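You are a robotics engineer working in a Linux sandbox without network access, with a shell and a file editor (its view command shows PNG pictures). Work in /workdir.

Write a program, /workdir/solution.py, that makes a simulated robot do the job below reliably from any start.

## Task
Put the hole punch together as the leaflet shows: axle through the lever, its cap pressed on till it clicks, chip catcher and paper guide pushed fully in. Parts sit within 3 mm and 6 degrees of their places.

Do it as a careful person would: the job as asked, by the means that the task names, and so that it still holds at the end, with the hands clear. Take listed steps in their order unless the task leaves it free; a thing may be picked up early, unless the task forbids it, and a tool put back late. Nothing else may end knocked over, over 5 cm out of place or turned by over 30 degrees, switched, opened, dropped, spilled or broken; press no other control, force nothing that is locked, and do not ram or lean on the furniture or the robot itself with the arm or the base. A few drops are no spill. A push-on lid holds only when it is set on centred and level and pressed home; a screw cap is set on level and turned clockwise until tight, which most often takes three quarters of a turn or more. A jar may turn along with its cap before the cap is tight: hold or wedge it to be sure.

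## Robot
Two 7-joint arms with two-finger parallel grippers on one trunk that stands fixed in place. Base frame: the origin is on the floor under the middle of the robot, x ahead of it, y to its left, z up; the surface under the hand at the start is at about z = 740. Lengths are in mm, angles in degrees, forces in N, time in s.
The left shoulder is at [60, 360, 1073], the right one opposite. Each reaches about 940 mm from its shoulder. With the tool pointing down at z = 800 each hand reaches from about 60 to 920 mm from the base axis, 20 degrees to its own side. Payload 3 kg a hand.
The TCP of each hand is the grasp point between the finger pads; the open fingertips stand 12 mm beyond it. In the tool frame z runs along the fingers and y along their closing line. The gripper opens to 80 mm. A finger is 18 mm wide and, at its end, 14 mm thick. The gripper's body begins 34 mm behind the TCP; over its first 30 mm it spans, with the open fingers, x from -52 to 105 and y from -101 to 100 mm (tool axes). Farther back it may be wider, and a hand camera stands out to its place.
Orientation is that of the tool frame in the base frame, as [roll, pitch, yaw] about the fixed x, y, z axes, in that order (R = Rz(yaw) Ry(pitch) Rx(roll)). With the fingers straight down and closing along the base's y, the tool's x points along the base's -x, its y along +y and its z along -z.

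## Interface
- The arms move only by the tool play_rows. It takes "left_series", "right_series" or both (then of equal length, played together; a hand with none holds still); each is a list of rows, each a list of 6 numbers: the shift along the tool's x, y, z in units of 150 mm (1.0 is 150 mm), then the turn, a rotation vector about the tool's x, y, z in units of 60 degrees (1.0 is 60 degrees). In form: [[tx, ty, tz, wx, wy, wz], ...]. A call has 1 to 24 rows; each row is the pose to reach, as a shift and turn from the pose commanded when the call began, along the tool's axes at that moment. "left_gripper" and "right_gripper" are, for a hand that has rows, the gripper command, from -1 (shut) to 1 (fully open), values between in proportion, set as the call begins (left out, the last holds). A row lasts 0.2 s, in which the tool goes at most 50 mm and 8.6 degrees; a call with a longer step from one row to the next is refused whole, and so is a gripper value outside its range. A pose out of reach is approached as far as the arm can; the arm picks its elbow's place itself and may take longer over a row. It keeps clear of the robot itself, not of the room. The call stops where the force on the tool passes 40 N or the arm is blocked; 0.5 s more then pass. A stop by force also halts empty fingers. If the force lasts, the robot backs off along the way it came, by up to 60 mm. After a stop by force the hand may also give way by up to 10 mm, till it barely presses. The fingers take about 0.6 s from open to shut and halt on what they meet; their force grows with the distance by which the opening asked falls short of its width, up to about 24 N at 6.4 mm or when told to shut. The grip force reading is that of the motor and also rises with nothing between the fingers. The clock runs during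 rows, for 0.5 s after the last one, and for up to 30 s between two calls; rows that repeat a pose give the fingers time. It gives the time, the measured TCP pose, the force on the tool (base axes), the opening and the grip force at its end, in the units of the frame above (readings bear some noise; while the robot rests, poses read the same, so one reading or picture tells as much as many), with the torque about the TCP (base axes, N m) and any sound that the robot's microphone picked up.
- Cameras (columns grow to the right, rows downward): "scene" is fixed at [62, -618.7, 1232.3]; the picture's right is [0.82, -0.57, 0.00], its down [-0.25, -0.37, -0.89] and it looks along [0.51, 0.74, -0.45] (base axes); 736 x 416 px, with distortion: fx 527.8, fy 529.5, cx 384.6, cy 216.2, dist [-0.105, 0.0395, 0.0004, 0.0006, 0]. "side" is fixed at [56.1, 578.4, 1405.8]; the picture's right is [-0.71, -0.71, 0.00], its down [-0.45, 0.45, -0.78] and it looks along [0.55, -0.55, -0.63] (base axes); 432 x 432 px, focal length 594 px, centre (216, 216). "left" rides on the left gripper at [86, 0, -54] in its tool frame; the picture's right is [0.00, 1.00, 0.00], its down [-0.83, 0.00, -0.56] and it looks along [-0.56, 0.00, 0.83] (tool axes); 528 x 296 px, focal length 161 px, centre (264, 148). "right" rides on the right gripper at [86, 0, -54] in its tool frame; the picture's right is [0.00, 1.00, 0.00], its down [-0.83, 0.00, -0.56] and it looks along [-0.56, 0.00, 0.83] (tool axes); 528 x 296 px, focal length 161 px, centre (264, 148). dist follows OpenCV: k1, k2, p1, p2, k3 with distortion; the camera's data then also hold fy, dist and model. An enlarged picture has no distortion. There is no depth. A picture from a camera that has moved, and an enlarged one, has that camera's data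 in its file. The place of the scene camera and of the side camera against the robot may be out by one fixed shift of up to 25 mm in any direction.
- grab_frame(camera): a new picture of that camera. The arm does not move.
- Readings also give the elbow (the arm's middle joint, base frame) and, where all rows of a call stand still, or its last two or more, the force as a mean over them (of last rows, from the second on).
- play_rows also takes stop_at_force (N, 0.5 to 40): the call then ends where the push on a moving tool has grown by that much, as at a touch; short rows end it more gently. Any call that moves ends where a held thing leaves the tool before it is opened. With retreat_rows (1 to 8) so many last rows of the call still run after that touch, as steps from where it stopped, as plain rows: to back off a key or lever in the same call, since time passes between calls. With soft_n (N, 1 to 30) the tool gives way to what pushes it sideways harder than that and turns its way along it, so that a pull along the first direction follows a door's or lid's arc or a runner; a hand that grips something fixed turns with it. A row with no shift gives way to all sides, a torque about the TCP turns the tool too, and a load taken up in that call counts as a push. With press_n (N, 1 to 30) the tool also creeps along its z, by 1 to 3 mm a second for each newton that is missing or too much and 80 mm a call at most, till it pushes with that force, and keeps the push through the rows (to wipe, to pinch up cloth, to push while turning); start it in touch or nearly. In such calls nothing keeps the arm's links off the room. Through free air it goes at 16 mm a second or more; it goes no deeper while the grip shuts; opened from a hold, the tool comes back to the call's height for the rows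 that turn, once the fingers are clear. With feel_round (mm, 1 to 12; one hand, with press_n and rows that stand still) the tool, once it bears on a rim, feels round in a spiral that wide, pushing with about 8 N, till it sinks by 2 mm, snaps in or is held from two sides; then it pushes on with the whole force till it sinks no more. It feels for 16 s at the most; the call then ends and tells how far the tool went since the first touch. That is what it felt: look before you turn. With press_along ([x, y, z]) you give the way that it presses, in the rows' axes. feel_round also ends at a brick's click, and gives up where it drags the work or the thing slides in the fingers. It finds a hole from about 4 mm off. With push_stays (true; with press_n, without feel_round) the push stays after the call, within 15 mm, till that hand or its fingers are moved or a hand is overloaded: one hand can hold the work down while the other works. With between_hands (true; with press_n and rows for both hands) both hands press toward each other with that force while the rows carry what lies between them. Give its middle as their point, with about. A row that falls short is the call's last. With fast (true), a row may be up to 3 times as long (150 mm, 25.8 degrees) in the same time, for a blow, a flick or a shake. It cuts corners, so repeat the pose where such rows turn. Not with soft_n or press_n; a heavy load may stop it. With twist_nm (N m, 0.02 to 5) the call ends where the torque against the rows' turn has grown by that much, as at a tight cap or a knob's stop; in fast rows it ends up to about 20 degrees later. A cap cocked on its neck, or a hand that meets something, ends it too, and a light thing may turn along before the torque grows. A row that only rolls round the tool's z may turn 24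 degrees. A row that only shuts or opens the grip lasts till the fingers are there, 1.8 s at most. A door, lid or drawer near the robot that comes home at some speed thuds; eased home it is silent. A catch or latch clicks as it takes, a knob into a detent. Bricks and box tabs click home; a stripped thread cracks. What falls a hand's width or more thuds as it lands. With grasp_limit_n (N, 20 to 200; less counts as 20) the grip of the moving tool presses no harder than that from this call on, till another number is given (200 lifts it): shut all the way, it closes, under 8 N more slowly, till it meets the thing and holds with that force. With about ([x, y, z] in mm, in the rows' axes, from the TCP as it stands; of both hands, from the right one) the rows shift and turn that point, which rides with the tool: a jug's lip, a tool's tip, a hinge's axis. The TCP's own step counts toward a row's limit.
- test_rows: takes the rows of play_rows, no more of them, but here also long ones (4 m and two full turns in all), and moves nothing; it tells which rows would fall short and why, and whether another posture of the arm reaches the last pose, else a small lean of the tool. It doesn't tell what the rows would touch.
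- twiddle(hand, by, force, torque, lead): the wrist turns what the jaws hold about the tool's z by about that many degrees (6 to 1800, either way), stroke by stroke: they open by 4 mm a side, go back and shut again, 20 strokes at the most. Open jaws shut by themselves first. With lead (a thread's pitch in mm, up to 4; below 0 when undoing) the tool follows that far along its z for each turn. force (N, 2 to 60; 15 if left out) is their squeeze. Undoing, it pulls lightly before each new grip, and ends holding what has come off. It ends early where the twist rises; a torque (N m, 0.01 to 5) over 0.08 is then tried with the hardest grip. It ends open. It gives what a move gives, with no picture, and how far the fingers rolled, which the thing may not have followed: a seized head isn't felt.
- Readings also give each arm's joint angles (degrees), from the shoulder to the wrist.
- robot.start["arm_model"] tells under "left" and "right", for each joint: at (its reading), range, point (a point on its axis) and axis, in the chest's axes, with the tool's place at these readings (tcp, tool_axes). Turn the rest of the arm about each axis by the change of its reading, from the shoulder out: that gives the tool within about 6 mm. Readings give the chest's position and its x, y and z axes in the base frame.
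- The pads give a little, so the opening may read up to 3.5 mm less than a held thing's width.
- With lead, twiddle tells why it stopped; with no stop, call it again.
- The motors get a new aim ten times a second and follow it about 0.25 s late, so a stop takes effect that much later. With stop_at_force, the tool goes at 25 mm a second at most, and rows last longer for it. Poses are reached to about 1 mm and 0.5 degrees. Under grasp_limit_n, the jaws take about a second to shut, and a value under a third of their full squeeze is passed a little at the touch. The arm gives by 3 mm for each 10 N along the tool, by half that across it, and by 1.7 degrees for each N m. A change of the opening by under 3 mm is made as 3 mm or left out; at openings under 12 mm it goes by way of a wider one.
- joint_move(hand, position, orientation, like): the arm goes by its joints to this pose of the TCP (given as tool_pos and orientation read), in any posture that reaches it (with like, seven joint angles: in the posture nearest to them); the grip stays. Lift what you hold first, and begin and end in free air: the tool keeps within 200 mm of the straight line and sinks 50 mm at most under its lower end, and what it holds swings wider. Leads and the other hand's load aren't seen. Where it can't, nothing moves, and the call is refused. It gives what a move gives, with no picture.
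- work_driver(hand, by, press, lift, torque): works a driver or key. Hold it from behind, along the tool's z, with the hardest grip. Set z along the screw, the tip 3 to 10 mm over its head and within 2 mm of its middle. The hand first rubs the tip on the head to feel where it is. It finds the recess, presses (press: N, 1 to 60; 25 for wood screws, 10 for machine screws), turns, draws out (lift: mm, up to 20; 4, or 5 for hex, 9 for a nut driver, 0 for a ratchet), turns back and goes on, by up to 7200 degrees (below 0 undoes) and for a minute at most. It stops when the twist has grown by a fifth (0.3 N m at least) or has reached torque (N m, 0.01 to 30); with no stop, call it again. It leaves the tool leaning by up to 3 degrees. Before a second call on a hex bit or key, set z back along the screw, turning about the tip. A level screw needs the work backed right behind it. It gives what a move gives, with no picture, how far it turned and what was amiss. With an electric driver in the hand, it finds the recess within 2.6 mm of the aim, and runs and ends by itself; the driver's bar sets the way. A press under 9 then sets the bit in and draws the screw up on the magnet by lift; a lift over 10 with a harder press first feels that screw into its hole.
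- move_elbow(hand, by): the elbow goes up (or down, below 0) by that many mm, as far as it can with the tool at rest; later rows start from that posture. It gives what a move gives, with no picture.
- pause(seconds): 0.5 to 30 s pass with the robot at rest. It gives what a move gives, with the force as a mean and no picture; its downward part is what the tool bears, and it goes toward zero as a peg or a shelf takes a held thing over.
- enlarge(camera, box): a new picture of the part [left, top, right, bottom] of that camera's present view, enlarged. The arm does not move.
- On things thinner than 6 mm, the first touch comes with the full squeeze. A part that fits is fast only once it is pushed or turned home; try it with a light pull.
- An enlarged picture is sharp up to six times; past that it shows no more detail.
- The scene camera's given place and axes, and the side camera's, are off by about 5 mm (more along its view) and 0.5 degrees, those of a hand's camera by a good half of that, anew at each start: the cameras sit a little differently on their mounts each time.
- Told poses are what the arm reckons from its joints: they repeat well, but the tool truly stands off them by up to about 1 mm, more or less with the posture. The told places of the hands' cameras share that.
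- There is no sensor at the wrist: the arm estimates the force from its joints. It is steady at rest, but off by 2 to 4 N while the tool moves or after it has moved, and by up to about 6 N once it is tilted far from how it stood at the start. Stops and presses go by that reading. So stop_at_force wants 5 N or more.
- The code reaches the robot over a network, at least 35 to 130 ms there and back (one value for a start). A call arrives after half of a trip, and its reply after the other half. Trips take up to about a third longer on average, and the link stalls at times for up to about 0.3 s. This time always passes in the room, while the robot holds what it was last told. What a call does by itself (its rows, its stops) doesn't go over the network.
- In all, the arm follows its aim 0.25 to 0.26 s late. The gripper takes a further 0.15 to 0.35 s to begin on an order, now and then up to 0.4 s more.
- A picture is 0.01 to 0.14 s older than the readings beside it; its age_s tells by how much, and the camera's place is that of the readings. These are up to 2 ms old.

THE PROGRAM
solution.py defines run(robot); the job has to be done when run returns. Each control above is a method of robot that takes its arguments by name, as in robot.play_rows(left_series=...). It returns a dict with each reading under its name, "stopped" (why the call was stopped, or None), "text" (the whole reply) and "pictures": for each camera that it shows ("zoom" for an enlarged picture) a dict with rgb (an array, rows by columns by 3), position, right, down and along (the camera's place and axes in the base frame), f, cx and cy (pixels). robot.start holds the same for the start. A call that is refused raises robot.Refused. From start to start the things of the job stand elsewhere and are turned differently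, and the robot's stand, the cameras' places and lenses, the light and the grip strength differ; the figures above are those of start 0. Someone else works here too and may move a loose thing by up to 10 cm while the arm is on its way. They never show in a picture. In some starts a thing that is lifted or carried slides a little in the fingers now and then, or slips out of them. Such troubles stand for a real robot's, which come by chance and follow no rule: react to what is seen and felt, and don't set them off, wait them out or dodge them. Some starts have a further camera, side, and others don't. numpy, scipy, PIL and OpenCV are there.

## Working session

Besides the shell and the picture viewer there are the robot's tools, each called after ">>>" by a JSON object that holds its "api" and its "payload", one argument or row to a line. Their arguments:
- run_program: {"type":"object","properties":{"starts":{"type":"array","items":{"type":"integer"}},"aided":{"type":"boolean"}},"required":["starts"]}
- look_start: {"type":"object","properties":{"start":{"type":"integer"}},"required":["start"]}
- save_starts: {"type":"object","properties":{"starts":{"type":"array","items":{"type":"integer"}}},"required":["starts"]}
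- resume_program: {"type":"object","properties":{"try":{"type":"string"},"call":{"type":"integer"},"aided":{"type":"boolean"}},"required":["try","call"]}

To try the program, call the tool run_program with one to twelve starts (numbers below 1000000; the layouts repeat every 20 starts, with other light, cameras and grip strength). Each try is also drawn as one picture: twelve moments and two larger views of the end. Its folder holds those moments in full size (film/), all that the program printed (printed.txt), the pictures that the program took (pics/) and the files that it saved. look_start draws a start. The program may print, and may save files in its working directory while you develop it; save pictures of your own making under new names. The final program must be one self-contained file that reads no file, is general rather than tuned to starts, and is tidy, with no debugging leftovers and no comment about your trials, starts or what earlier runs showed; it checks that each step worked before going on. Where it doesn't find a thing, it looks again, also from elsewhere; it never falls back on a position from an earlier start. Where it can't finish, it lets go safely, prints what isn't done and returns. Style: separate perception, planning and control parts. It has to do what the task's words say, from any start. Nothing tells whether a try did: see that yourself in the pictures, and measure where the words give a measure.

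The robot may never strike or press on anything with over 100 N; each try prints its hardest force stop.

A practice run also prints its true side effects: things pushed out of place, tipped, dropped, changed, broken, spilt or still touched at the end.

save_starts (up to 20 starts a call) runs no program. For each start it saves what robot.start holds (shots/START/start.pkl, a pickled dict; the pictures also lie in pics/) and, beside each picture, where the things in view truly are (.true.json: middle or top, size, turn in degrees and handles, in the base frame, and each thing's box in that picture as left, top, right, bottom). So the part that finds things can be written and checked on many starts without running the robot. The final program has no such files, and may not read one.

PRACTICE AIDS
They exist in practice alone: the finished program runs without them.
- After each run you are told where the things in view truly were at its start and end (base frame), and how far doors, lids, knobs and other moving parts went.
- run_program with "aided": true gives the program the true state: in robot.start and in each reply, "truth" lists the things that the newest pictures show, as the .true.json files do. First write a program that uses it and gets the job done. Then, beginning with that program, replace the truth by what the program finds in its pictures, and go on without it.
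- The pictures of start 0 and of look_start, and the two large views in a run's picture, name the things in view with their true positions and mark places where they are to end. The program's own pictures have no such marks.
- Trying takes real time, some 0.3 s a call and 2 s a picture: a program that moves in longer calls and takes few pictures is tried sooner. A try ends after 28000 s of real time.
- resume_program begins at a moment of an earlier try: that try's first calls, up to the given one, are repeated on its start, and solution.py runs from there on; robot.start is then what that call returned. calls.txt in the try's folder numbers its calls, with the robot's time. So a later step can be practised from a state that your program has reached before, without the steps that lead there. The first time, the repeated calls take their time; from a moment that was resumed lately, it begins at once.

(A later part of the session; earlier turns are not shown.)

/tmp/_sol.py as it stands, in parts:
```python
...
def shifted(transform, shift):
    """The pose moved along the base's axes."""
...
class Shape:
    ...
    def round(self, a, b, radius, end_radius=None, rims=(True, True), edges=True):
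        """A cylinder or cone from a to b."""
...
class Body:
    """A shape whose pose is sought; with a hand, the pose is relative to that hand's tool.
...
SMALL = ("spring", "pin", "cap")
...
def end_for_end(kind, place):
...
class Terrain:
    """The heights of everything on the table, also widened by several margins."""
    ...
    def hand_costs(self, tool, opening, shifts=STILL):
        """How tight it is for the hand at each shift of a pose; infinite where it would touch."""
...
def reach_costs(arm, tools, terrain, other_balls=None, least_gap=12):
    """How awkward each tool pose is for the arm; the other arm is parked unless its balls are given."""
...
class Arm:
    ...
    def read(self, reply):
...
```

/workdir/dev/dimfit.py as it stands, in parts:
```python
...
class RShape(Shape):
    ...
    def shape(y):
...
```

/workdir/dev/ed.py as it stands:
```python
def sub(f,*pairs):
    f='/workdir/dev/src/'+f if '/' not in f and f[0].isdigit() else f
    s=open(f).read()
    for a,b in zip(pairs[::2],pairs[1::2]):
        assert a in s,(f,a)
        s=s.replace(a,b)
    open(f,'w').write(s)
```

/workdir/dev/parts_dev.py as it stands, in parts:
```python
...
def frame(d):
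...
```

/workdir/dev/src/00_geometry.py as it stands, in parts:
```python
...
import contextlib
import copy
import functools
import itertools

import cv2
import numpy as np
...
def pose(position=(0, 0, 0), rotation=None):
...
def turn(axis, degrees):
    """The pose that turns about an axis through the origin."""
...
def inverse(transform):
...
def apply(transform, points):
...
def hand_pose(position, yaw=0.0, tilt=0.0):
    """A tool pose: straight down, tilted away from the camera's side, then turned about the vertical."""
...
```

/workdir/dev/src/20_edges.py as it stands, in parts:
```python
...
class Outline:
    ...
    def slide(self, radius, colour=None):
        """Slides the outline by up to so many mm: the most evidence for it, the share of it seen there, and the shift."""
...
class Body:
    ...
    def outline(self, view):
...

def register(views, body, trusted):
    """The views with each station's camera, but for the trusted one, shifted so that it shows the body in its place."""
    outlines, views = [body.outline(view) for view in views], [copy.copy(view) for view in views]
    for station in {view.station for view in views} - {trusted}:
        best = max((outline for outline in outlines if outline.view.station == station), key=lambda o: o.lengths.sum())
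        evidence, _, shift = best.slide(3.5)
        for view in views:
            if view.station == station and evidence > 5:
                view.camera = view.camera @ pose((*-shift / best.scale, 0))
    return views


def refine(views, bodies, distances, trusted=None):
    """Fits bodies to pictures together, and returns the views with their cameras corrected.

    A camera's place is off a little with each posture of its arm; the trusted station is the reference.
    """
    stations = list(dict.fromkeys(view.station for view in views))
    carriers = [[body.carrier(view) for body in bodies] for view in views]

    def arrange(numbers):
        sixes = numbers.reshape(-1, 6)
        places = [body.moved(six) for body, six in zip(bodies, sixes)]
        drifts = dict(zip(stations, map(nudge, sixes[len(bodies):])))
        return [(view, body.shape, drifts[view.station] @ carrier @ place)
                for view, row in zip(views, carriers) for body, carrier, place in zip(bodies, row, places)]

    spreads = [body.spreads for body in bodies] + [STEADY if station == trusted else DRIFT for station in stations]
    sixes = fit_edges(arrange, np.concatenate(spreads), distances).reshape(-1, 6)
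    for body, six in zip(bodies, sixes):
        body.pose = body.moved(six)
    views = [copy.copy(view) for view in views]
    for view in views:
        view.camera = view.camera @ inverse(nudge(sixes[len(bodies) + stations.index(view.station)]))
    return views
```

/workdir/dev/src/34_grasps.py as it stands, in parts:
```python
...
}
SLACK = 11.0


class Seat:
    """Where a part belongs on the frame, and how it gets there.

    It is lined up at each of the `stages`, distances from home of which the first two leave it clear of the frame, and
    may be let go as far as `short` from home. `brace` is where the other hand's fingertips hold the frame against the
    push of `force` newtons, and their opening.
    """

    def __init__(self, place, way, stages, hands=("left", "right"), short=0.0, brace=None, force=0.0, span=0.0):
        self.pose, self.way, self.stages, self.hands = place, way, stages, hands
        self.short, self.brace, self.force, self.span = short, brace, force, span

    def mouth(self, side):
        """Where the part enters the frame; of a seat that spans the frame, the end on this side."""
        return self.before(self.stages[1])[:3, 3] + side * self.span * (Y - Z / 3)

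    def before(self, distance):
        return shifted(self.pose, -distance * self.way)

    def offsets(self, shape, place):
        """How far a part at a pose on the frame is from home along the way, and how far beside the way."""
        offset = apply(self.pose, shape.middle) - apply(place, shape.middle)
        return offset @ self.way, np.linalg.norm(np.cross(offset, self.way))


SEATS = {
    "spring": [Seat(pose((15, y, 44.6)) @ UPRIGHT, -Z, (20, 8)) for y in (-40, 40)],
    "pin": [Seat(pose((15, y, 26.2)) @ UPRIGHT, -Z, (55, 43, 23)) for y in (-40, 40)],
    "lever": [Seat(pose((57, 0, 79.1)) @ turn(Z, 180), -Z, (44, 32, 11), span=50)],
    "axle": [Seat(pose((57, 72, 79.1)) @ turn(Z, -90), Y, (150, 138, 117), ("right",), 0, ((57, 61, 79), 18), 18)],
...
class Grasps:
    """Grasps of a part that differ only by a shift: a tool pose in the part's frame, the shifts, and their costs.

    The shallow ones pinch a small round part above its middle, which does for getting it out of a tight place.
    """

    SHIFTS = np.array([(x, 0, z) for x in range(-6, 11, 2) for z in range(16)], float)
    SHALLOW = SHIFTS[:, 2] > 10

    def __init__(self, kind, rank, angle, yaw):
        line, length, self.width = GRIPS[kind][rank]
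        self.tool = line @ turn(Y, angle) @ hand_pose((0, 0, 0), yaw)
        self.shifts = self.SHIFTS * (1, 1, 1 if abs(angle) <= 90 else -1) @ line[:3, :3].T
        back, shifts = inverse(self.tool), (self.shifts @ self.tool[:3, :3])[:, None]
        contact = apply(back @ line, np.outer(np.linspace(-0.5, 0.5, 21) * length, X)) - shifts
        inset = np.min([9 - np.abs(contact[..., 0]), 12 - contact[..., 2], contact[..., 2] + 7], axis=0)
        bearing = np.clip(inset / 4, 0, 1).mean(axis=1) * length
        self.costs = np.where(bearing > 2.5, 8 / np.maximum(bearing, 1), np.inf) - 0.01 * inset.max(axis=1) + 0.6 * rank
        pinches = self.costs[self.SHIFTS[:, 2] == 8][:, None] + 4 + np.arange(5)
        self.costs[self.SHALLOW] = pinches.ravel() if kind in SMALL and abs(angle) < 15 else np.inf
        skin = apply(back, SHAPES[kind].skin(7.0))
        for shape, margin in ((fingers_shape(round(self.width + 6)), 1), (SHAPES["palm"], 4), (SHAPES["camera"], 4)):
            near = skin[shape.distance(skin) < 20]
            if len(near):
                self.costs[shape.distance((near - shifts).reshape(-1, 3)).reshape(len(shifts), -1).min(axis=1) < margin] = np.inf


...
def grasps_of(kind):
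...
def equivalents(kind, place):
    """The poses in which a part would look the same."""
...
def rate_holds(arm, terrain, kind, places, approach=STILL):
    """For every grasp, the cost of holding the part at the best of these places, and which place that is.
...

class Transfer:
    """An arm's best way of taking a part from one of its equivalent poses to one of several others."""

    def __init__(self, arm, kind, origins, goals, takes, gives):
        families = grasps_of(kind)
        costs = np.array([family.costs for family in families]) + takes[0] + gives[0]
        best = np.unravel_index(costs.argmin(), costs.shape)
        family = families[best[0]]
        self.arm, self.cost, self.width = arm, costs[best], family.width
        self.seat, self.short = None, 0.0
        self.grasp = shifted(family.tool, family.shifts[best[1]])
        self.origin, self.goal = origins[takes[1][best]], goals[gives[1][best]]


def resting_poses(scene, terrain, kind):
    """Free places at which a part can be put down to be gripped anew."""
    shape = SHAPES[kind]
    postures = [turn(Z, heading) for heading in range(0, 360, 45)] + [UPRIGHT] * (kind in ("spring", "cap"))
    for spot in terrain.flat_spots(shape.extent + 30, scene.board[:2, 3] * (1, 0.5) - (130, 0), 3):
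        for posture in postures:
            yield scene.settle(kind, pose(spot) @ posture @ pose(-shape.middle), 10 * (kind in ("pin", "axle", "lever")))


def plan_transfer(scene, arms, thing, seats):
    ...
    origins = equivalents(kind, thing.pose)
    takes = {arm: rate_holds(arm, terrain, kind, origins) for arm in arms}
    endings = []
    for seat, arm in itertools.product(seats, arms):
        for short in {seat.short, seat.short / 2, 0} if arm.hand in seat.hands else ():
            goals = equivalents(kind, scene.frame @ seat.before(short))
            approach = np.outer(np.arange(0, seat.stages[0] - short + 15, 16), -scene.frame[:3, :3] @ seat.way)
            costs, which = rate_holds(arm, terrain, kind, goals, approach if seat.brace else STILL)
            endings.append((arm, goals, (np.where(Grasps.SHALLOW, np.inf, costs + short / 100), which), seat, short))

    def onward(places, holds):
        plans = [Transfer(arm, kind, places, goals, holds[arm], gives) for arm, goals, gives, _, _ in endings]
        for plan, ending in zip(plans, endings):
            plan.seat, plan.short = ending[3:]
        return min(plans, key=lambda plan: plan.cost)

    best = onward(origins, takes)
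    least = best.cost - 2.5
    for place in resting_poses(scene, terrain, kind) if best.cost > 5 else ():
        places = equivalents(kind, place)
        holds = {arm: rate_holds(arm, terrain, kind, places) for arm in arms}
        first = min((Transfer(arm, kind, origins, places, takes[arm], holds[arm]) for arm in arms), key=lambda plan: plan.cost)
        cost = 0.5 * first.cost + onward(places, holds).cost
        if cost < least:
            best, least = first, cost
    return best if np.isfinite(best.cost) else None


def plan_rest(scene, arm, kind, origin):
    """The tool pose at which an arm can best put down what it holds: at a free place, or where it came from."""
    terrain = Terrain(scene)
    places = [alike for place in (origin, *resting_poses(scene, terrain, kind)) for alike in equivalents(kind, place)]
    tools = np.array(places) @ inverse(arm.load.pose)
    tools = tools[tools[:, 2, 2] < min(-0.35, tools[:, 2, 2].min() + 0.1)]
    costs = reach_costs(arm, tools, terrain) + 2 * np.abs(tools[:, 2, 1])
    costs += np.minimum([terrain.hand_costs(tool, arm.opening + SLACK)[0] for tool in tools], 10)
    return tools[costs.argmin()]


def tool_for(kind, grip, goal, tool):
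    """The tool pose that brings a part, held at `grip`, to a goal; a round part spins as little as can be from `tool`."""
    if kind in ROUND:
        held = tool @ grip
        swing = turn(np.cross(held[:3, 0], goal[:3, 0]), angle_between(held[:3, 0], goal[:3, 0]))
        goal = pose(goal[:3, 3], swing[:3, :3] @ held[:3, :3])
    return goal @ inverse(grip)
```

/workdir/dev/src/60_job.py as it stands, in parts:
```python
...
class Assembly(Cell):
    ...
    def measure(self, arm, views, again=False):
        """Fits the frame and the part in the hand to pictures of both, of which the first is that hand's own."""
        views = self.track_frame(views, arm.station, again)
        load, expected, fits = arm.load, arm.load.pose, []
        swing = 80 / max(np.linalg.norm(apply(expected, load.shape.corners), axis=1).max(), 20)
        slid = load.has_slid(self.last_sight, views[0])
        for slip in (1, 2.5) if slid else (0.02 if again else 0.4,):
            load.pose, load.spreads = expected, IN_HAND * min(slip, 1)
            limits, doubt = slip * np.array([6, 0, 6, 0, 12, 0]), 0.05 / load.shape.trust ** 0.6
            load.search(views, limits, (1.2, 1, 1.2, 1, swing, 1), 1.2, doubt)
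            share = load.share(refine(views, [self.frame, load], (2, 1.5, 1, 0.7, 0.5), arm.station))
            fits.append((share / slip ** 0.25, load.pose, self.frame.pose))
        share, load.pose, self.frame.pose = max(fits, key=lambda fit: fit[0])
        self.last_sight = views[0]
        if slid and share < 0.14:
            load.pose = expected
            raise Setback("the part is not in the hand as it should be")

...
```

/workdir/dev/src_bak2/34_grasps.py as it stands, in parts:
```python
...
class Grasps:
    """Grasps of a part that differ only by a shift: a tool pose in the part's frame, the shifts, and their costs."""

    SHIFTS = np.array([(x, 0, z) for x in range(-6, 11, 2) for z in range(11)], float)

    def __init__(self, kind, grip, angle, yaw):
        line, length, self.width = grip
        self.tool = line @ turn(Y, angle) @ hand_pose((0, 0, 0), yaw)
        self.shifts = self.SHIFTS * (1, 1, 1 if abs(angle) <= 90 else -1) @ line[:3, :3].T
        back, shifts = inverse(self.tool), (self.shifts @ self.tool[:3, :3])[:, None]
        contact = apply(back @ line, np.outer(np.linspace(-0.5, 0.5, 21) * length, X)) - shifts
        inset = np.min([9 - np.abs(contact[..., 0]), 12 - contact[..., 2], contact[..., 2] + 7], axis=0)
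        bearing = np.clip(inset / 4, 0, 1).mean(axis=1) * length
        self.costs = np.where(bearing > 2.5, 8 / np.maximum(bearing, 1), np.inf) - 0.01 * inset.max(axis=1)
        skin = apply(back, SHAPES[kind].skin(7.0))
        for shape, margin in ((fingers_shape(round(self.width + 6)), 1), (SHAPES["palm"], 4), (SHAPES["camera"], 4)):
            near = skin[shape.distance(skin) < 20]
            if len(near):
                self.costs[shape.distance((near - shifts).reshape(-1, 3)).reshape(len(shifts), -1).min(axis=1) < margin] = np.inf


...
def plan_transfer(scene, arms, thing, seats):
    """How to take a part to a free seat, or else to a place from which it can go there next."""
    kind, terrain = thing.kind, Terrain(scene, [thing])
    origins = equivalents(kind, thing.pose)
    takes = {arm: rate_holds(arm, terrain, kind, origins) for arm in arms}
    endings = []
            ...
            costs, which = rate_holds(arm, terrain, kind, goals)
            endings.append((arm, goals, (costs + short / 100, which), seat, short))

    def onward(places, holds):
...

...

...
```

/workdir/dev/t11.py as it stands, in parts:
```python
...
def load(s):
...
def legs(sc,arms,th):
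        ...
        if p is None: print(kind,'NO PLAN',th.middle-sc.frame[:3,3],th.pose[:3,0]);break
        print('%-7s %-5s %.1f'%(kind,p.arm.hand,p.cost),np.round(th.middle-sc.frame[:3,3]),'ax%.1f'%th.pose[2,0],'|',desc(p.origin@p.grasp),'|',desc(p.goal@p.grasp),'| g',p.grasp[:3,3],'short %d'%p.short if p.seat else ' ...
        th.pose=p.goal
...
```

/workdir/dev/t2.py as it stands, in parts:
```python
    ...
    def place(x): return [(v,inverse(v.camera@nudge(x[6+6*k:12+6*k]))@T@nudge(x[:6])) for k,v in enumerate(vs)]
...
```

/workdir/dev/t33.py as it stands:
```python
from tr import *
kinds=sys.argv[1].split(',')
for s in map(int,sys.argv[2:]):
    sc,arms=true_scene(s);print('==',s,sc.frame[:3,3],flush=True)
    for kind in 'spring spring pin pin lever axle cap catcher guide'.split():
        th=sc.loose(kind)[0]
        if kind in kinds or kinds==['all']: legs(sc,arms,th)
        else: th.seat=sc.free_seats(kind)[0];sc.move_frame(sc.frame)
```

```bash
cd /workdir/dev; export OMP_NUM_THREADS=1 OPENBLAS_NUM_THREADS=1; python3 - <<'E'
from ed import sub
s=open('src/20_edges.py').read()
a=s.index('def register(');b=s.index('def refine(')
s=s[:a]+'''def register(views, body, trusted):
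    """Shifts the body, and the camera of each station but the trusted one, until all views show it in one place."""
    outlines, views, shifts = [body.outline(view) for view in views], [copy.copy(view) for view in views], {}
    for station in {view.station for view in views}:
        best = max((outline for outline in outlines if outline.view.station == station), key=lambda o: o.lengths.sum())
        evidence, _, shift = best.slide(4.0)
        shifts[station] = (evidence > 5) * best.view.camera[:3, :2] @ shift / best.scale
    body.pose = shifted(body.pose, shifts[trusted])
    for view in views:
        view.camera = shifted(view.camera, shifts[trusted] - shifts[view.station])
    return views


'''+s[b:]
open('src/20_edges.py','w').write(s)
sub('60_job.py','''        for slip in (1, 2.5) if slid else (0.02 if again else 0.4,):
''','''        for slip in (1, 2.5) if slid else (0.02, 0.6) if again else (0.4,):
''','''            fits.append((share / slip ** 0.25, load.pose, self.frame.pose))''','''            fits.append((share / (1 + 0.2 * slip), load.pose, self.frame.pose))''')
E
(python3 t30.py '021*' '018*' > /tmp/a1.txt 2>&1 &) ; python3 t30.py '016*' '015*' > /tmp/b1.txt 2>&1; sleep 45; cat /tmp/a0.txt /tmp/b0.txt > /tmp/0.txt; cat /tmp/a1.txt /tmp/b1.txt > /tmp/1.txt
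cat > cmp.py <<'E'
import re,sys,numpy as np
def rd(f): return {tuple(l[3:].split()[:2]):l for l in open(f)}
A,B=rd(sys.argv[1]),rd(sys.argv[2]);n=lambda l:np.array(re.findall(r'-?\d+\.\d*',l[l.find('['):]),float)
S=[]
for k in A:
    if k in B:
        a,b=n(A[k]),n(B[k])
        if len(a)==len(b)==13:
            S.append([a[9:],b[9:]])
            if np.abs(a[:3]-b[:3]).max()<.5 and np.abs(a[9:]-b[9:]).max()<.06: continue
    print('A',re.sub(' +',' ',A[k]),end='');print('B',re.sub(' +',' ',B.get(k,'-\n')),end='')
print(len(S),np.mean(S,axis=0).round(3))
E
python3 cmp.py /tmp/0.txt /tmp/1.txt
```

```text
A  021 0/v114 sprin [15.4 40.5 52.5] [-0.01 -0. 1. ] dl [-0. -0. -0.] fr 0.37 0.40 ld 0.15 0.36
B  021 0/v114 sprin [15.4 40.5 52.4] [-0.01 -0. 1. ] dl [-0. -0. -0.] fr 0.37 0.40 ld 0.15 0.30
A  021 0/v235 pin [ 14.7 -40. 48.9] [0. 0.01 1. ] dl [0. 0. 0.] fr 0.40 0.43 ld 0.41 0.20
B  021 0/v235 pin [ 13.9 -40. 48.4] [0.02 0. 1. ] dl [-0.1 0.5 1.2] fr 0.40 0.43 ld 0.45 0.30
A >> 021 0/v274 lever [ 57.4 -0.7 124. ] [-1. 0. -0.] dl [ 0.5 0.1 -0.2] fr 0.00 0.43 ld 0.44 0.43
B >> 021 0/v274 lever [ 56.8 0.8 123. ] [-1. 0. -0.] dl [-0.3 0.2 -0.3] fr 0.33 0.42 ld 0.48 0.45
A  021 0/v283 lever [ 57.3 -0.8 110.8] [-1. 0. 0.] dl [-0. 0. 0.] fr 0.00 0.43 ld 0.46 0.46
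B  021 0/v283 lever [ 55.7 2.2 107.8] [-1. 0. -0.] dl [-0. -0. 0.] fr 0.08 0.41 ld 0.49 0.49
A  021 0/v292 lever [ 56.9 -0.6 110.7] [-0.95 -0. -0.3 ] dl [ 1.5 -0.3 -17.2] fr 0.05 0.46 ld 0.45 0.43
B  021 0/v292 lever [ 55.8 1.6 108.7] [-0.96 -0. -0.3 ] dl [ 2.3 -0.5 -17. ] fr 0.32 0.46 ld 0.45 0.46
A >> 021 1/v060 sprin [ 16.3 -36.8 65. ] [-0. -0. 1.] dl [ 1.1 -0.2 0. ] fr 0.34 0.43 ld 0.27 0.25
B >> 021 1/v060 sprin [ 15.3 -36.8 64.7] [-0. -0. 1.] dl [-0.1 -0. -0.1] fr 0.34 0.43 ld 0.27 0.39
A  021 1/v067 sprin [ 15. -40.3 52.6] [ 0. -0. 1.] dl [-0. -0. 0.] fr 0.36 0.43 ld 0.25 0.40
B  021 1/v067 sprin [ 13.8 -40.5 51.8] [0.01 0. 1. ] dl [0. 0. 0.] fr 0.35 0.44 ld 0.25 0.41
A >> 021 1/v106 sprin [16.6 41.8 65.9] [ 0. -0.01 1. ] dl [1.2 0. 0.1] fr 0.22 0.41 ld 0.26 0.38
B >> 021 1/v106 sprin [16.9 41.8 65.3] [ 0. -0.01 1. ] dl [-0.1 0. -0. ] fr 0.34 0.41 ld 0.25 0.42
A  021 1/v112 sprin [14.7 40.1 52.2] [-0. 0. 1.] dl [ 0. 0. -0.] fr 0.21 0.41 ld 0.28 0.34
B  021 1/v112 sprin [15.7 40.2 50.1] [-0.01 0. 1. ] dl [0.2 1.2 0.3] fr 0.37 0.41 ld 0.28 0.42
A  021 10/v068 sprin [ 15.1 -39.8 52.6] [-0. -0. 1.] dl [ 0. -0. -0.] fr 0.36 0.47 ld 0.30 0.18
B  021 10/v068 sprin [ 14.8 -39.9 53.6] [ 0. -0. 1.] dl [-0. -1.4 0. ] fr 0.36 0.47 ld 0.30 0.30
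A >> 021 10/v275 pin [ 16.9 -40.7 83.7] [-0.07 0.02 1. ] dl [ 0.9 -1.6 4. ] fr 0.21 0.50 ld 0.56 0.28
B >> 021 10/v275 pin [ 16.5 -40.8 83.4] [0. 0. 1.] dl [ 0. -0.8 -0.1] fr 0.43 0.51 ld 0.56 0.40
A  021 10/v282 pin [ 17.7 -41.2 69.3] [-0. 0. 1.] dl [0. 0. 0.] fr 0.39 0.46 ld 0.48 0.08
B  021 10/v282 pin [ 14.7 -40.3 68.9] [ 0.07 -0.02 1. ] dl [0. 0. 0.] fr 0.41 0.46 ld 0.47 0.36
A  021 10/v290 pin [ 14.9 -40.3 48.7] [-0. 0. 1.] dl [ 0. 0. -0.] fr 0.37 0.43 ld 0.50 0.11
B  021 10/v290 pin [ 19.2 -41.7 46.3] [-0.08 0.03 1. ] dl [-2.5 2.1 8.9] fr 0.38 0.43 ld 0.60 0.23
A  021 4/v160 pin [14.8 40.4 69.8] [ 0. -0. 1.] dl [-0. -0. 0.] fr 0.42 0.38 ld 0.55 0.27
B  021 4/v160 pin [15.2 40.1 68.7] [-0. 0. 1.] dl [-1.3 0.8 0.4] fr 0.42 0.38 ld 0.55 0.42
A  021 4/v168 pin [15.2 39.3 49.1] [ 0. -0. 1.] dl [-0. -0. 0.] fr 0.41 0.38 ld 0.56 0.15
B  021 4/v168 pin [15.6 39. 48. ] [-0. 0. 1.] dl [-0. 0. -0.] fr 0.40 0.38 ld 0.56 0.40
A /021_start4/v318 the part is not in the hand as it should be
B /021_start4/v318 the part is not in the hand as it should be
A >> 021 4/v415 sprin [13.6 40.5 63.8] [ 0.07 -0.03 1. ] dl [-0. 0. 4.2] fr 0.33 0.42 ld 0.27 0.35
B >> 021 4/v415 sprin [14.8 40.2 63.6] [-0. -0.01 1. ] dl [0. 0.1 0.1] fr 0.33 0.42 ld 0.20 0.33
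A  021 4/v423 sprin [14.7 39.8 52.9] [-0. -0. 1.] dl [-0. -0. -0.] fr 0.33 0.42 ld 0.36 0.19
B  021 4/v423 sprin [16.2 39.5 53.1] [-0.08 0.02 1. ] dl [-0.3 -0.2 -0.3] fr 0.33 0.42 ld 0.44 0.32
A  018 17/v314 axle [ 57.3 -65.8 79.2] [ 0. -1. 0.] dl [0. 0. 0.] fr 0.54 0.56 ld 0.39 0.28
B  018 17/v314 axle [ 57.1 -63. 75.6] [ 0. -1. 0.01] dl [-2.5 1.3 0.8] fr 0.54 0.56 ld 0.38 0.40
A  018 17/v323 axle [ 56.2 -44.3 79.7] [-0. -1. -0.] dl [-0. 0. 0.] fr 0.52 0.55 ld 0.39 0.00
B  018 17/v323 axle [ 56. -41.5 75.9] [ 0. -1. 0.01] dl [-0. -0. -0.] fr 0.51 0.55 ld 0.38 0.28
A  018 17/v513 catch [ 16.7 -67. 5.5] [-0. -1. -0.] dl [ 0. -0. -0.] fr 0.00 0.42 ld 0.24 0.36
B  018 17/v513 catch [ 16.7 -65.4 6. ] [-0. -1. -0.01] dl [-1.4 0.2 -0.4] fr 0.00 0.48 ld 0.28 0.46
A  018 17/v522 catch [ 15.3 -47.5 4.3] [-0.01 -1. 0.01] dl [-0. -0. -0.] fr 0.00 0.42 ld 0.21 0.04
B  018 17/v522 catch [ 16.4 -45.9 4.8] [-0. -1. -0.] dl [-0. -0. -0.] fr 0.00 0.42 ld 0.26 0.06
A  016 0/v072 lever [ 56.9 0.4 111.5] [-1. -0.01 -0. ] dl [-0. -0. -0.] fr 0.29 0.47 ld 0.49 0.45
B  016 0/v072 lever [ 56.3 1.5 109.5] [-1. -0.01 -0.01] dl [ 0. -0. -0.] fr 0.24 0.46 ld 0.49 0.44
A  016 0/v079 lever [59. 0.4 89.1] [-1. -0. 0.] dl [-0. -0. 0.] fr 0.28 0.46 ld 0.48 0.28
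B  016 0/v079 lever [56.9 1.4 87.5] [-1. -0. -0.] dl [ 0.9 -0.4 0. ] fr 0.15 0.45 ld 0.41 0.45
A >> 016 17/v104 sprin [ 14.4 -39.5 64.3] [ 0.01 -0. 1. ] dl [-0. -0.9 0.2] fr 0.37 0.36 ld 0.28 0.45
B >> 016 17/v104 sprin [ 14.5 -39.4 63.2] [ 0. -0. 1.] dl [-0. 0. -0.1] fr 0.37 0.36 ld 0.25 0.41
A  016 17/v112 sprin [ 14.8 -39.3 53.7] [-0. 0. 1.] dl [-0. -0. 0.] fr 0.38 0.37 ld 0.25 0.33
B  016 17/v112 sprin [ 14.6 -39.3 53.9] [-0. 0. 1.] dl [ 0.1 -1.4 0.2] fr 0.38 0.37 ld 0.26 0.39
70 [[0.324 0.428 0.379 0.337]
 [0.337 0.428 0.383 0.371]]
```

```bash
cd /workdir/dev; export OMP_NUM_THREADS=1 OPENBLAS_NUM_THREADS=1; python3 - <<'E'
from ed import sub
sub('34_grasps.py','''    It is lined up at each of the `stages`, distances from home of which the first two leave it clear of the frame, and
    may be let go as far as `short` from home. `brace` is where the other hand's fingertips hold the frame against the
    push of `force` newtons, and their opening.
    """

    def __init__(self, place, way, stages, hands=("left", "right"), short=0.0, brace=None, force=0.0, span=0.0):
        self.pose, self.way, self.stages, self.hands = place, way, stages, hands
        self.short, self.brace, self.force, self.span = short, brace, force, span
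''','''    It is lined up at each of the `stages`, distances from home of which the first two leave it clear of the frame, and
    may be let go as far as `short` from home. `brace` is where the other hand's fingertips hold the frame against the
    push of `force` newtons, and their opening. `feints` (distance, x, y, roll) take it past one wall at a time.
    """

    def __init__(self, place, way, stages, hands=("left", "right"), short=0, brace=None, force=0, span=0, feints=()):
        self.pose, self.way, self.stages, self.hands = place, way, stages, hands
        self.short, self.brace, self.force, self.span, self.feints = short, brace, force, span, feints
''','''    def offsets(self, shape, place):
        """How far a part at a pose on the frame is from home along the way, and how far beside the way."""
        offset = apply(self.pose, shape.middle) - apply(place, shape.middle)
        return offset @ self.way, np.linalg.norm(np.cross(offset, self.way))

''','''    def path(self, start, end):
        """The poses by which a part goes from one distance to a smaller one."""
        return [shifted(self.before(distance), (x, y, 0)) @ turn(X, roll)
                for distance, x, y, roll in self.feints if start > distance > end] + [self.before(end)]

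    def offsets(self, place):
        """How far a part at a pose on the frame is from home along the way, and how far beside the way."""
        offset = (self.pose - place)[:3, 3]
        return offset @ self.way, np.linalg.norm(np.cross(offset, self.way))


PAST_CHEEKS = [(33, 0, -1.2, 4), (26.5, 0, -1.2, 4), (26.5, 0, 2.3, 4), (21, 0, 1.5, 0)]
INTO_CRADLE = [(9, -1.2, 0, 0), (4.3, -1.2, 0, 0), (4.3, 1.2, 0, 0), (1.5, 1.2, 0, 0)]''',
'-Z, (20, 8))','-Z, (20, 8, 0.5))','-Z, (55, 43, 23))','-Z, (55, 43, 23, 0.5))','-Z, (44, 32, 11), span=50)','-Z, (46, 34, 11, 0.3), span=50, feints=PAST_CHEEKS + INTO_CRADLE)',
'''    """Grasps of a part that differ only by a shift: a tool pose in the part's frame, the shifts, and their costs.

    The shallow ones pinch a small round part above its middle, which does for getting it out of a tight place.
    """

    SHIFTS = np.array([(x, 0, z) for x in range(-6, 11, 2) for z in range(16)], float)
    SHALLOW = SHIFTS[:, 2] > 10
''','''    """Grasps of a part that differ only by a shift: a tool pose in the part's frame, the shifts, and their costs."""

    SHIFTS = np.array([(x, 0, z) for x in range(-6, 11, 2) for z in range(11)], float)
''','''        pinches = self.costs[self.SHIFTS[:, 2] == 8][:, None] + 4 + np.arange(5)
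        self.costs[self.SHALLOW] = pinches.ravel() if kind in SMALL and abs(angle) < 15 else np.inf
''','','(np.where(Grasps.SHALLOW, np.inf, costs + short / 100), which)','(costs + short / 100, which)',
'''        held = tool @ grip
''','''        held = tool @ grip
        if kind == "spring" and held[:3, 0] @ goal[:3, 0] < 0:
            goal = end_for_end(kind, goal)
''')
s=open('src/34_grasps.py').read()
a=s.index('class Transfer:');b=s.index('def resting_poses(')
s=s[:a]+'''@dataclasses.dataclass
class Transfer:
    """How an arm takes a part from its origin to a goal, with the tool at `grasp` in the part's frame.

    The fingers meet the part at `width`, and may turn it until they are at `narrowest`.
    """

    arm: object
    cost: float
    width: float
    narrowest: float
    grasp: np.ndarray
    origin: np.ndarray
    goal: np.ndarray = None
    seat: Seat = None
    short: float = 0.0


def best_transfer(arm, kind, origins, goals, takes, gives, seat=None, short=0.0):
    """An arm's best way of taking a part from one of its equivalent poses to one of several others."""
    families = grasps_of(kind)
    costs = np.array([family.costs for family in families]) + takes[0] + gives[0]
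    best = np.unravel_index(costs.argmin(), costs.shape)
    family = families[best[0]]
    return Transfer(arm, costs[best], family.width, family.width - 4.5, shifted(family.tool, family.shifts[best[1]]),
                    origins[takes[1][best]], goals[gives[1][best]], seat, short)


def pinches(points):
    """Where the fingers can close on a small part whose skin is given in the tool's axes: TCPs, width and costs."""
    for x in np.arange(points[:, 0].min(), points[:, 0].max() + 1, 4):
        band = points[np.abs(points[:, 0] - x) < 8]
        low, high = band[:, 1].min(), band[:, 1].max()
        contacts = np.array([band[np.abs(band[:, 1] - side) < 0.7].mean(axis=0) for side in (low, high)])
        skew = np.linalg.norm((contacts[0] - contacts[1])[::2]) / (high - low)
        inset = 9 - np.abs(contacts[:, 0] - x).max()
        depths = np.array([-2.0, 0, 1.5, 3, 5][0 if high - low > 13 and skew < 0.1 else 2:])
        if skew < 0.5 and high - low < 80 - SLACK:
            tcps = np.array([(x, (low + high) / 2, contacts[:, 2].max() + depth - 12) for depth in depths])
            yield tcps, high - low, 5 * skew + 2 / inset + 1.2 * np.maximum(3 - depths, 0) ** 1.3 / 2


def plan_pinch(arms, terrain, thing):
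    """A makeshift grasp that does for lifting a small part out of a tight place, or None."""
    skin = apply(thing.pose, thing.shape.skin(1.5))
    tools = np.array([hand_pose(thing.middle + 8 * Z, yaw, tilt) @ turn(X, roll)
                      for yaw in range(0, 360, 15) for tilt in (-40, -25, -12, 0, 12, 25, 40) for roll in (-14, 0, 14)])
    reach = np.array([reach_costs(arm, tools, terrain) for arm in arms]) + 4 * np.abs(tools[:, 2, 1])
    best, least = None, np.inf
    for i in reach.min(axis=0).argsort():
        rotation, effort = tools[i, :3, :3], reach[:, i].min()
        for tcps, width, costs in pinches(skin @ rotation) if effort < least else ():
            if effort + costs.min() < least:
                costs = effort + costs + terrain.hand_costs(pose(rotation=rotation), width + SLACK, tcps @ rotation.T)
                if costs.min() < least:
                    least, grasp = costs.min(), inverse(thing.pose) @ pose(rotation @ tcps[costs.argmin()], rotation)
                    best = Transfer(arms[reach[:, i].argmin()], least, width, 2.0, grasp, thing.pose)
    return best


'''+s[b:]
a=s.index('    def onward(');b=s.index('def plan_rest(')
s=s[:a]+'''    def onward(places, holds):
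        return min((best_transfer(arm, kind, places, goals, holds[arm], *rest) for arm, goals, *rest in endings), key=COST)

    best = onward(origins, takes)
    least = best.cost - 2.5
    for place in resting_poses(scene, terrain, kind) if best.cost > 5 else ():
        places = equivalents(kind, place)
        holds = {arm: rate_holds(arm, terrain, kind, places) for arm in arms}
        first = min((best_transfer(arm, kind, origins, places, takes[arm], holds[arm]) for arm in arms), key=COST)
        cost = 0.5 * first.cost + onward(places, holds).cost
        if cost < least:
            best, least = first, cost
    if best.cost > 6 and kind in SMALL:
        best = min(best, plan_pinch(arms, terrain, thing) or best, key=COST)
    return best if np.isfinite(best.cost) else None


'''+s[b:]
s=s.replace('SLACK = 11.0\n','SLACK = 11.0\nCOST = operator.attrgetter("cost")\n')
s=s.replace('''def plan_rest(scene, arm, kind, origin):
    """The tool pose at which an arm can best put down what it holds: at a free place, or where it came from."""
    terrain = Terrain(scene)
    places = [alike for place in (origin, *resting_poses(scene, terrain, kind)) for alike in equivalents(kind, place)]
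''','''def plan_rest(scene, arm, kind):
    """The tool pose at which an arm can best put down what it holds."""
    terrain = Terrain(scene)
    places = [alike for place in resting_poses(scene, terrain, kind) for alike in equivalents(kind, place)]
''')
open('src/34_grasps.py','w').write(s)
sub('00_geometry.py','import copy\n','import copy\nimport dataclasses\n','import itertools\n','import itertools\nimport operator\n')
sub('t11.py',"        print('%-7s","        if p.goal is None:\n            print('   pinch w %.1f'%p.width,p.grasp[:3,3],p.grasp[:3,1],'roll %.0f'%np.degrees(np.arcsin((p.origin@p.grasp)[2,1])));sc.things.remove(th);p.arm.load=Body(th.shape,inverse(p.grasp),None,p.arm.hand);p.arm.opening=p.width;p.goal=plan_rest(sc,p.arm,kind)@inverse(p.grasp);p.arm.load=None;sc.things.append(th)\n        print('%-7s")
E
cat lib.py | head -20
(timeout 570 python3 t33.py spring,pin 1 4 3 9 > /tmp/a.txt 2>&1 &); timeout 570 python3 t33.py spring,pin 18 14 11  > /tmp/b.txt 2>&1; sleep 40; cat /tmp/a.txt /tmp/b.txt | sed 's/  */ /g' | cut -c1-170
```

```text
import build,json,glob,pickle
open('/tmp/_sol.py','w').write(build.text())
exec(compile(build.text(),'/tmp/_sol.py','exec'))
from mont import mont
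np.set_printoptions(precision=2,suppress=True,linewidth=170)
def loadview(f,hand=None):
    c=json.load(open(f[:-4]+'.json'));c['rgb']=cv2.imread(f)[:,:,::-1].copy()
    return View(c,pose(c['position'],Rotation.from_matrix(np.column_stack([c['right'],c['down'],c['along']])).as_matrix()),hand)
def draw(items,scale=2,gain=1.0,reach=3):
    out={}
    for v,sh,rel in items:
        if id(v) not in out: out[id(v)]=cv2.resize(np.clip(v.rgb[:,:,::-1]*gain,0,255).astype(np.uint8),None,fx=scale,fy=scale,interpolation=cv2.INTER_CUBIC)
        s=Sighting(v,sh,rel,reach)
        for p,o,w in zip(s.pixels,s.offsets,s.strengths):
            q=(p+.5)*scale-.5
            cv2.circle(out[id(v)],(int(q[0]*8),int(q[1]*8)),8,(0,255,0) if abs(o)<1.2 and w>0.1 else (255,0,255),-1,cv2.LINE_AA,3)
    return list(out.values())
== 1 [680. 35. 748.]
spring left 0.6 [-97. 51. 10.] ax1.0 | lean11@ 162 yaw -18 camhigh | lean11@ -0 yaw 180 camhigh | g [18. 0. 0.] short 0 8s
spring left 0.6 [-141. 38. 10.] ax1.0 | lean11@ 144 yaw -36 camhigh | lean11@ -0 yaw 180 camhigh | g [18. 0. 0.] short 0 5s
 pinch w 6.2 [21.28 -0.01 8.97] [ 0.02 -1. -0. ] roll 0
pin left 0.3 [ 57. 102. 6.] ax0.1 | lean 0@ -0 yaw -0 camhigh | lean 0@ -45 yaw -44 camhigh | g [21.28 -0.01 8.97] STAGE [467. -82. 743.] 12s
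pin right 2.1 [-230. -100. -2.] ax0.1 | lean48@ -45 yaw 135 camhigh | lean34@ -18 yaw -18 camlow | g [49.1 0. 7. ] short 0 2s
 pinch w 5.9 [26.12 0. 8.92] [-0. 1. 0.] roll -0
pin right 0.2 [ 21. -217. 6.] ax0.1 | lean 0@ 90 yaw 90 camhigh | lean 0@ 90 yaw 90 camhigh | g [26.12 0. 8.92] STAGE [450. 71. 743.] 10s
pin right 1.9 [-230. 60. -2.] ax0.1 | lean48@ -90 yaw 90 camhigh | lean34@ -18 yaw -18 camlow | g [49.1 0. 7. ] short 0 1s
== 4 [680. -15. 748.]
spring left 0.7 [-151. -15. 10.] ax1.0 | lean 0@ -45 yaw -18 camhigh | lean 0@ 45 yaw 18 camhigh | g [20. 0. 0.] short 0 7s
spring left 0.7 [ 10. 102. 10.] ax1.0 | lean11@ -90 yaw 90 camhigh | lean11@ -18 yaw 162 camhigh | g [18. 0. 0.] short 0 6s
 pinch w 5.9 [26.12 0. 8.92] [0. 1. 0.] roll 0
pin right 0.2 [ 33. -83. 6.] ax0.1 | lean 0@ 164 yaw 165 camhigh | lean 0@ 89 yaw 90 camhigh | g [26.12 0. 8.92] STAGE [450. 51. 743.] 10s
pin right 2.5 [-230. 90. -2.] ax0.1 | lean26@ -90 yaw 90 camhigh | lean56@ -36 yaw -36 camlow | g [45.1 0. 8. ] short 0 2s
pin right 3.0 [ -57. -300. 2.] ax-0.1 | lean28@ 93 yaw 93 camlow | lean68@ -18 yaw 162 camhigh | g [45.1 0. 8. ] short 0 1s
== 3 [730. -15. 748.]
spring right 3.1 [-174. 29. -1.] ax0.0 | lean23@ 0 yaw 0 camlow | lean67@ -18 yaw 162 camhigh | g [4. 0. 9.] short 0 7s
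spring left 0.6 [-136. 89. 10.] ax1.0 | lean11@ 126 yaw -54 camhigh | lean11@ -0 yaw 180 camhigh | g [18. 0. 0.] short 0 4s
pin right 2.7 [-169. 167. 2.] ax-0.1 | lean28@ 10 yaw 10 camlow | lean68@ -36 yaw 144 camhigh | g [45.1 0. 8. ] short 0 2s
 pinch w 6.2 [21.28 0.01 8.97] [-0.02 -1. 0. ] roll 0
pin left 0.3 [-192. -236. -2.] ax0.1 | lean 0@ 129 yaw 135 camhigh | lean 0@ 46 yaw 44 camhigh | g [21.28 0.01 8.97] STAGE [517. -68. 743.] 7s
pin left 2.0 [-230. -70. -2.] ax0.1 | lean48@ 45 yaw-135 camhigh | lean34@ 36 yaw 36 camlow | g [47.1 0. 7. ] short 0 1s
== 9 [630. 35. 748.]
spring left 0.6 [15. 99. 10.] ax1.0 | lean11@ -90 yaw 90 camhigh | lean11@ -0 yaw 180 camhigh | g [18. 0. 0.] short 0 7s
spring right 0.8 [-172. 77. 2.] ax1.0 | lean 0@ -0 yaw -0 camhigh | lean 0@ -45 yaw -18 camhigh | g [20. 0. 4.] short 0 6s
pin right 1.0 [ 23. -141. 6.] ax0.1 | lean 3@ 120 yaw -60 camhigh | lean 3@ -90 yaw 90 camhigh | g [47.1 0. 8. ] STAGE [400. 71. 743.] 9s
pin right 1.9 [-230. 60. -2.] ax0.1 | lean48@ -90 yaw 90 camhigh | lean34@ -18 yaw -18 camlow | g [49.1 0. 7. ] short 0 2s
 pinch w 16.0 [45.49 0.04 8.67] [ 0.03 -1. -0. ] roll 0
pin right 0.3 [ -24. -140. 6.] ax0.1 | lean 0@ 168 yaw 165 camhigh | lean 0@ 44 yaw-133 camhigh | g [45.49 0.04 8.67] STAGE [383. 78. 743.] 8s
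pin left 2.2 [-230. 60. -2.] ax0.1 | lean26@-135 yaw-135 camlow | lean56@ 36 yaw-144 camhigh | g [45.1 0. 8. ] short 0 1s
== 18 [680. -15. 748.]
spring left 0.6 [-79. 130. 10.] ax1.0 | lean11@ 144 yaw -36 camhigh | lean11@ -18 yaw 162 camhigh | g [18. 0. 0.] short 0 7s
 pinch w 13.7 [18.68 -2.43 0. ] [-0. -0. -1.] roll 0
spring right 0.3 [96. 12. 10.] ax1.0 | lean12@ -0 yaw 180 camhigh | lean12@-162 yaw 18 camhigh | g [18.68 -2.43 0. ] STAGE [590. 85. 748.] 52s
spring right 0.6 [-90. 100. 10.] ax1.0 | lean11@-162 yaw 18 camhigh | lean11@ -0 yaw 180 camhigh | g [18. 0. 0.] short 0 4s
pin left 2.3 [14. 91. 6.] ax0.1 | lean15@ -99 yaw -99 camlow | lean68@ 36 yaw-144 camhigh | g [49.1 0. 7. ] short 0 2s
pin left 2.1 [-184. -170. -2.] ax0.1 | lean48@ 29 yaw-151 camhigh | lean34@ 18 yaw 18 camlow | g [49.1 0. 7. ] short 0 1s
== 14 [630. 135. 748.]
spring right 0.6 [-83. 150. 10.] ax1.0 | lean11@ 72 yaw 72 camlow | lean11@ 18 yaw 18 camlow | g [18. 0. 0.] short 0 7s
spring right 0.6 [-115. 71. 10.] ax1.0 | lean11@ -36 yaw 144 camhigh | lean11@ -0 yaw 180 camhigh | g [18. 0. 0.] short 0 5s
pin right 1.0 [-130. -20. 24.] ax1.0 | lean 0@ 94 yaw 54 camhigh | lean 0@ -45 yaw -18 camhigh | g [45.1 0. 0. ] short 0 3s
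 pinch w 48.8 [25.13 2.15 5.56] [ 0.99 0.09 -0.14] roll 0
pin right 0.4 [ -45. -222. 6.] ax0.1 | lean 0@ 99 yaw 105 camhigh | lean 0@ 101 yaw 95 camhigh | g [25.13 2.15 5.56] STAGE [424. 145. 743.] 9s
pin right 2.3 [-230. 10. -2.] ax0.1 | lean14@ -0 yaw -0 camlow | lean68@ -18 yaw 162 camhigh | g [45.1 0. 7. ] short 0 1s
== 11 [630. -15. 748.]
spring left 0.6 [-130. 39. 10.] ax1.0 | lean11@ 108 yaw -72 camhigh | lean11@ -0 yaw 180 camhigh | g [18. 0. 0.] short 0 8s
spring right 0.9 [-120. -8. 10.] ax1.0 | lean11@-126 yaw 54 camhigh | lean11@ -0 yaw 180 camhigh | g [18. 0. 0.] short 0 6s
 pinch w 18.4 [44.5 0.17 8.27] [ 0.57 -0.82 -0.08] roll 0
pin right 0.6 [-172. 135. -2.] ax0.1 | lean 0@ 109 yaw 120 camhigh | lean 0@-153 yaw-145 camhigh | g [44.5 0.17 8.27] STAGE [376. 75. 743.] 10s
pin left 2.1 [-230. 90. -2.] ax0.1 | lean14@-180 yaw 180 camlow | lean68@ 36 yaw-144 camhigh | g [45.1 0. 7. ] short 0 2s
pin right 1.1 [ -59. -100. 6.] ax0.1 | lean 3@ 168 yaw -12 camhigh | lean 3@ -90 yaw 90 camhigh | g [43.1 0. 8. ] STAGE [400. 51. 743.] 7s
pin right 2.0 [-230. 90. -2.] ax0.1 | lean48@ -90 yaw 90 camhigh | lean34@ -36 yaw -36 camlow | g [47.1 0. 7. ] short 0 1s
```

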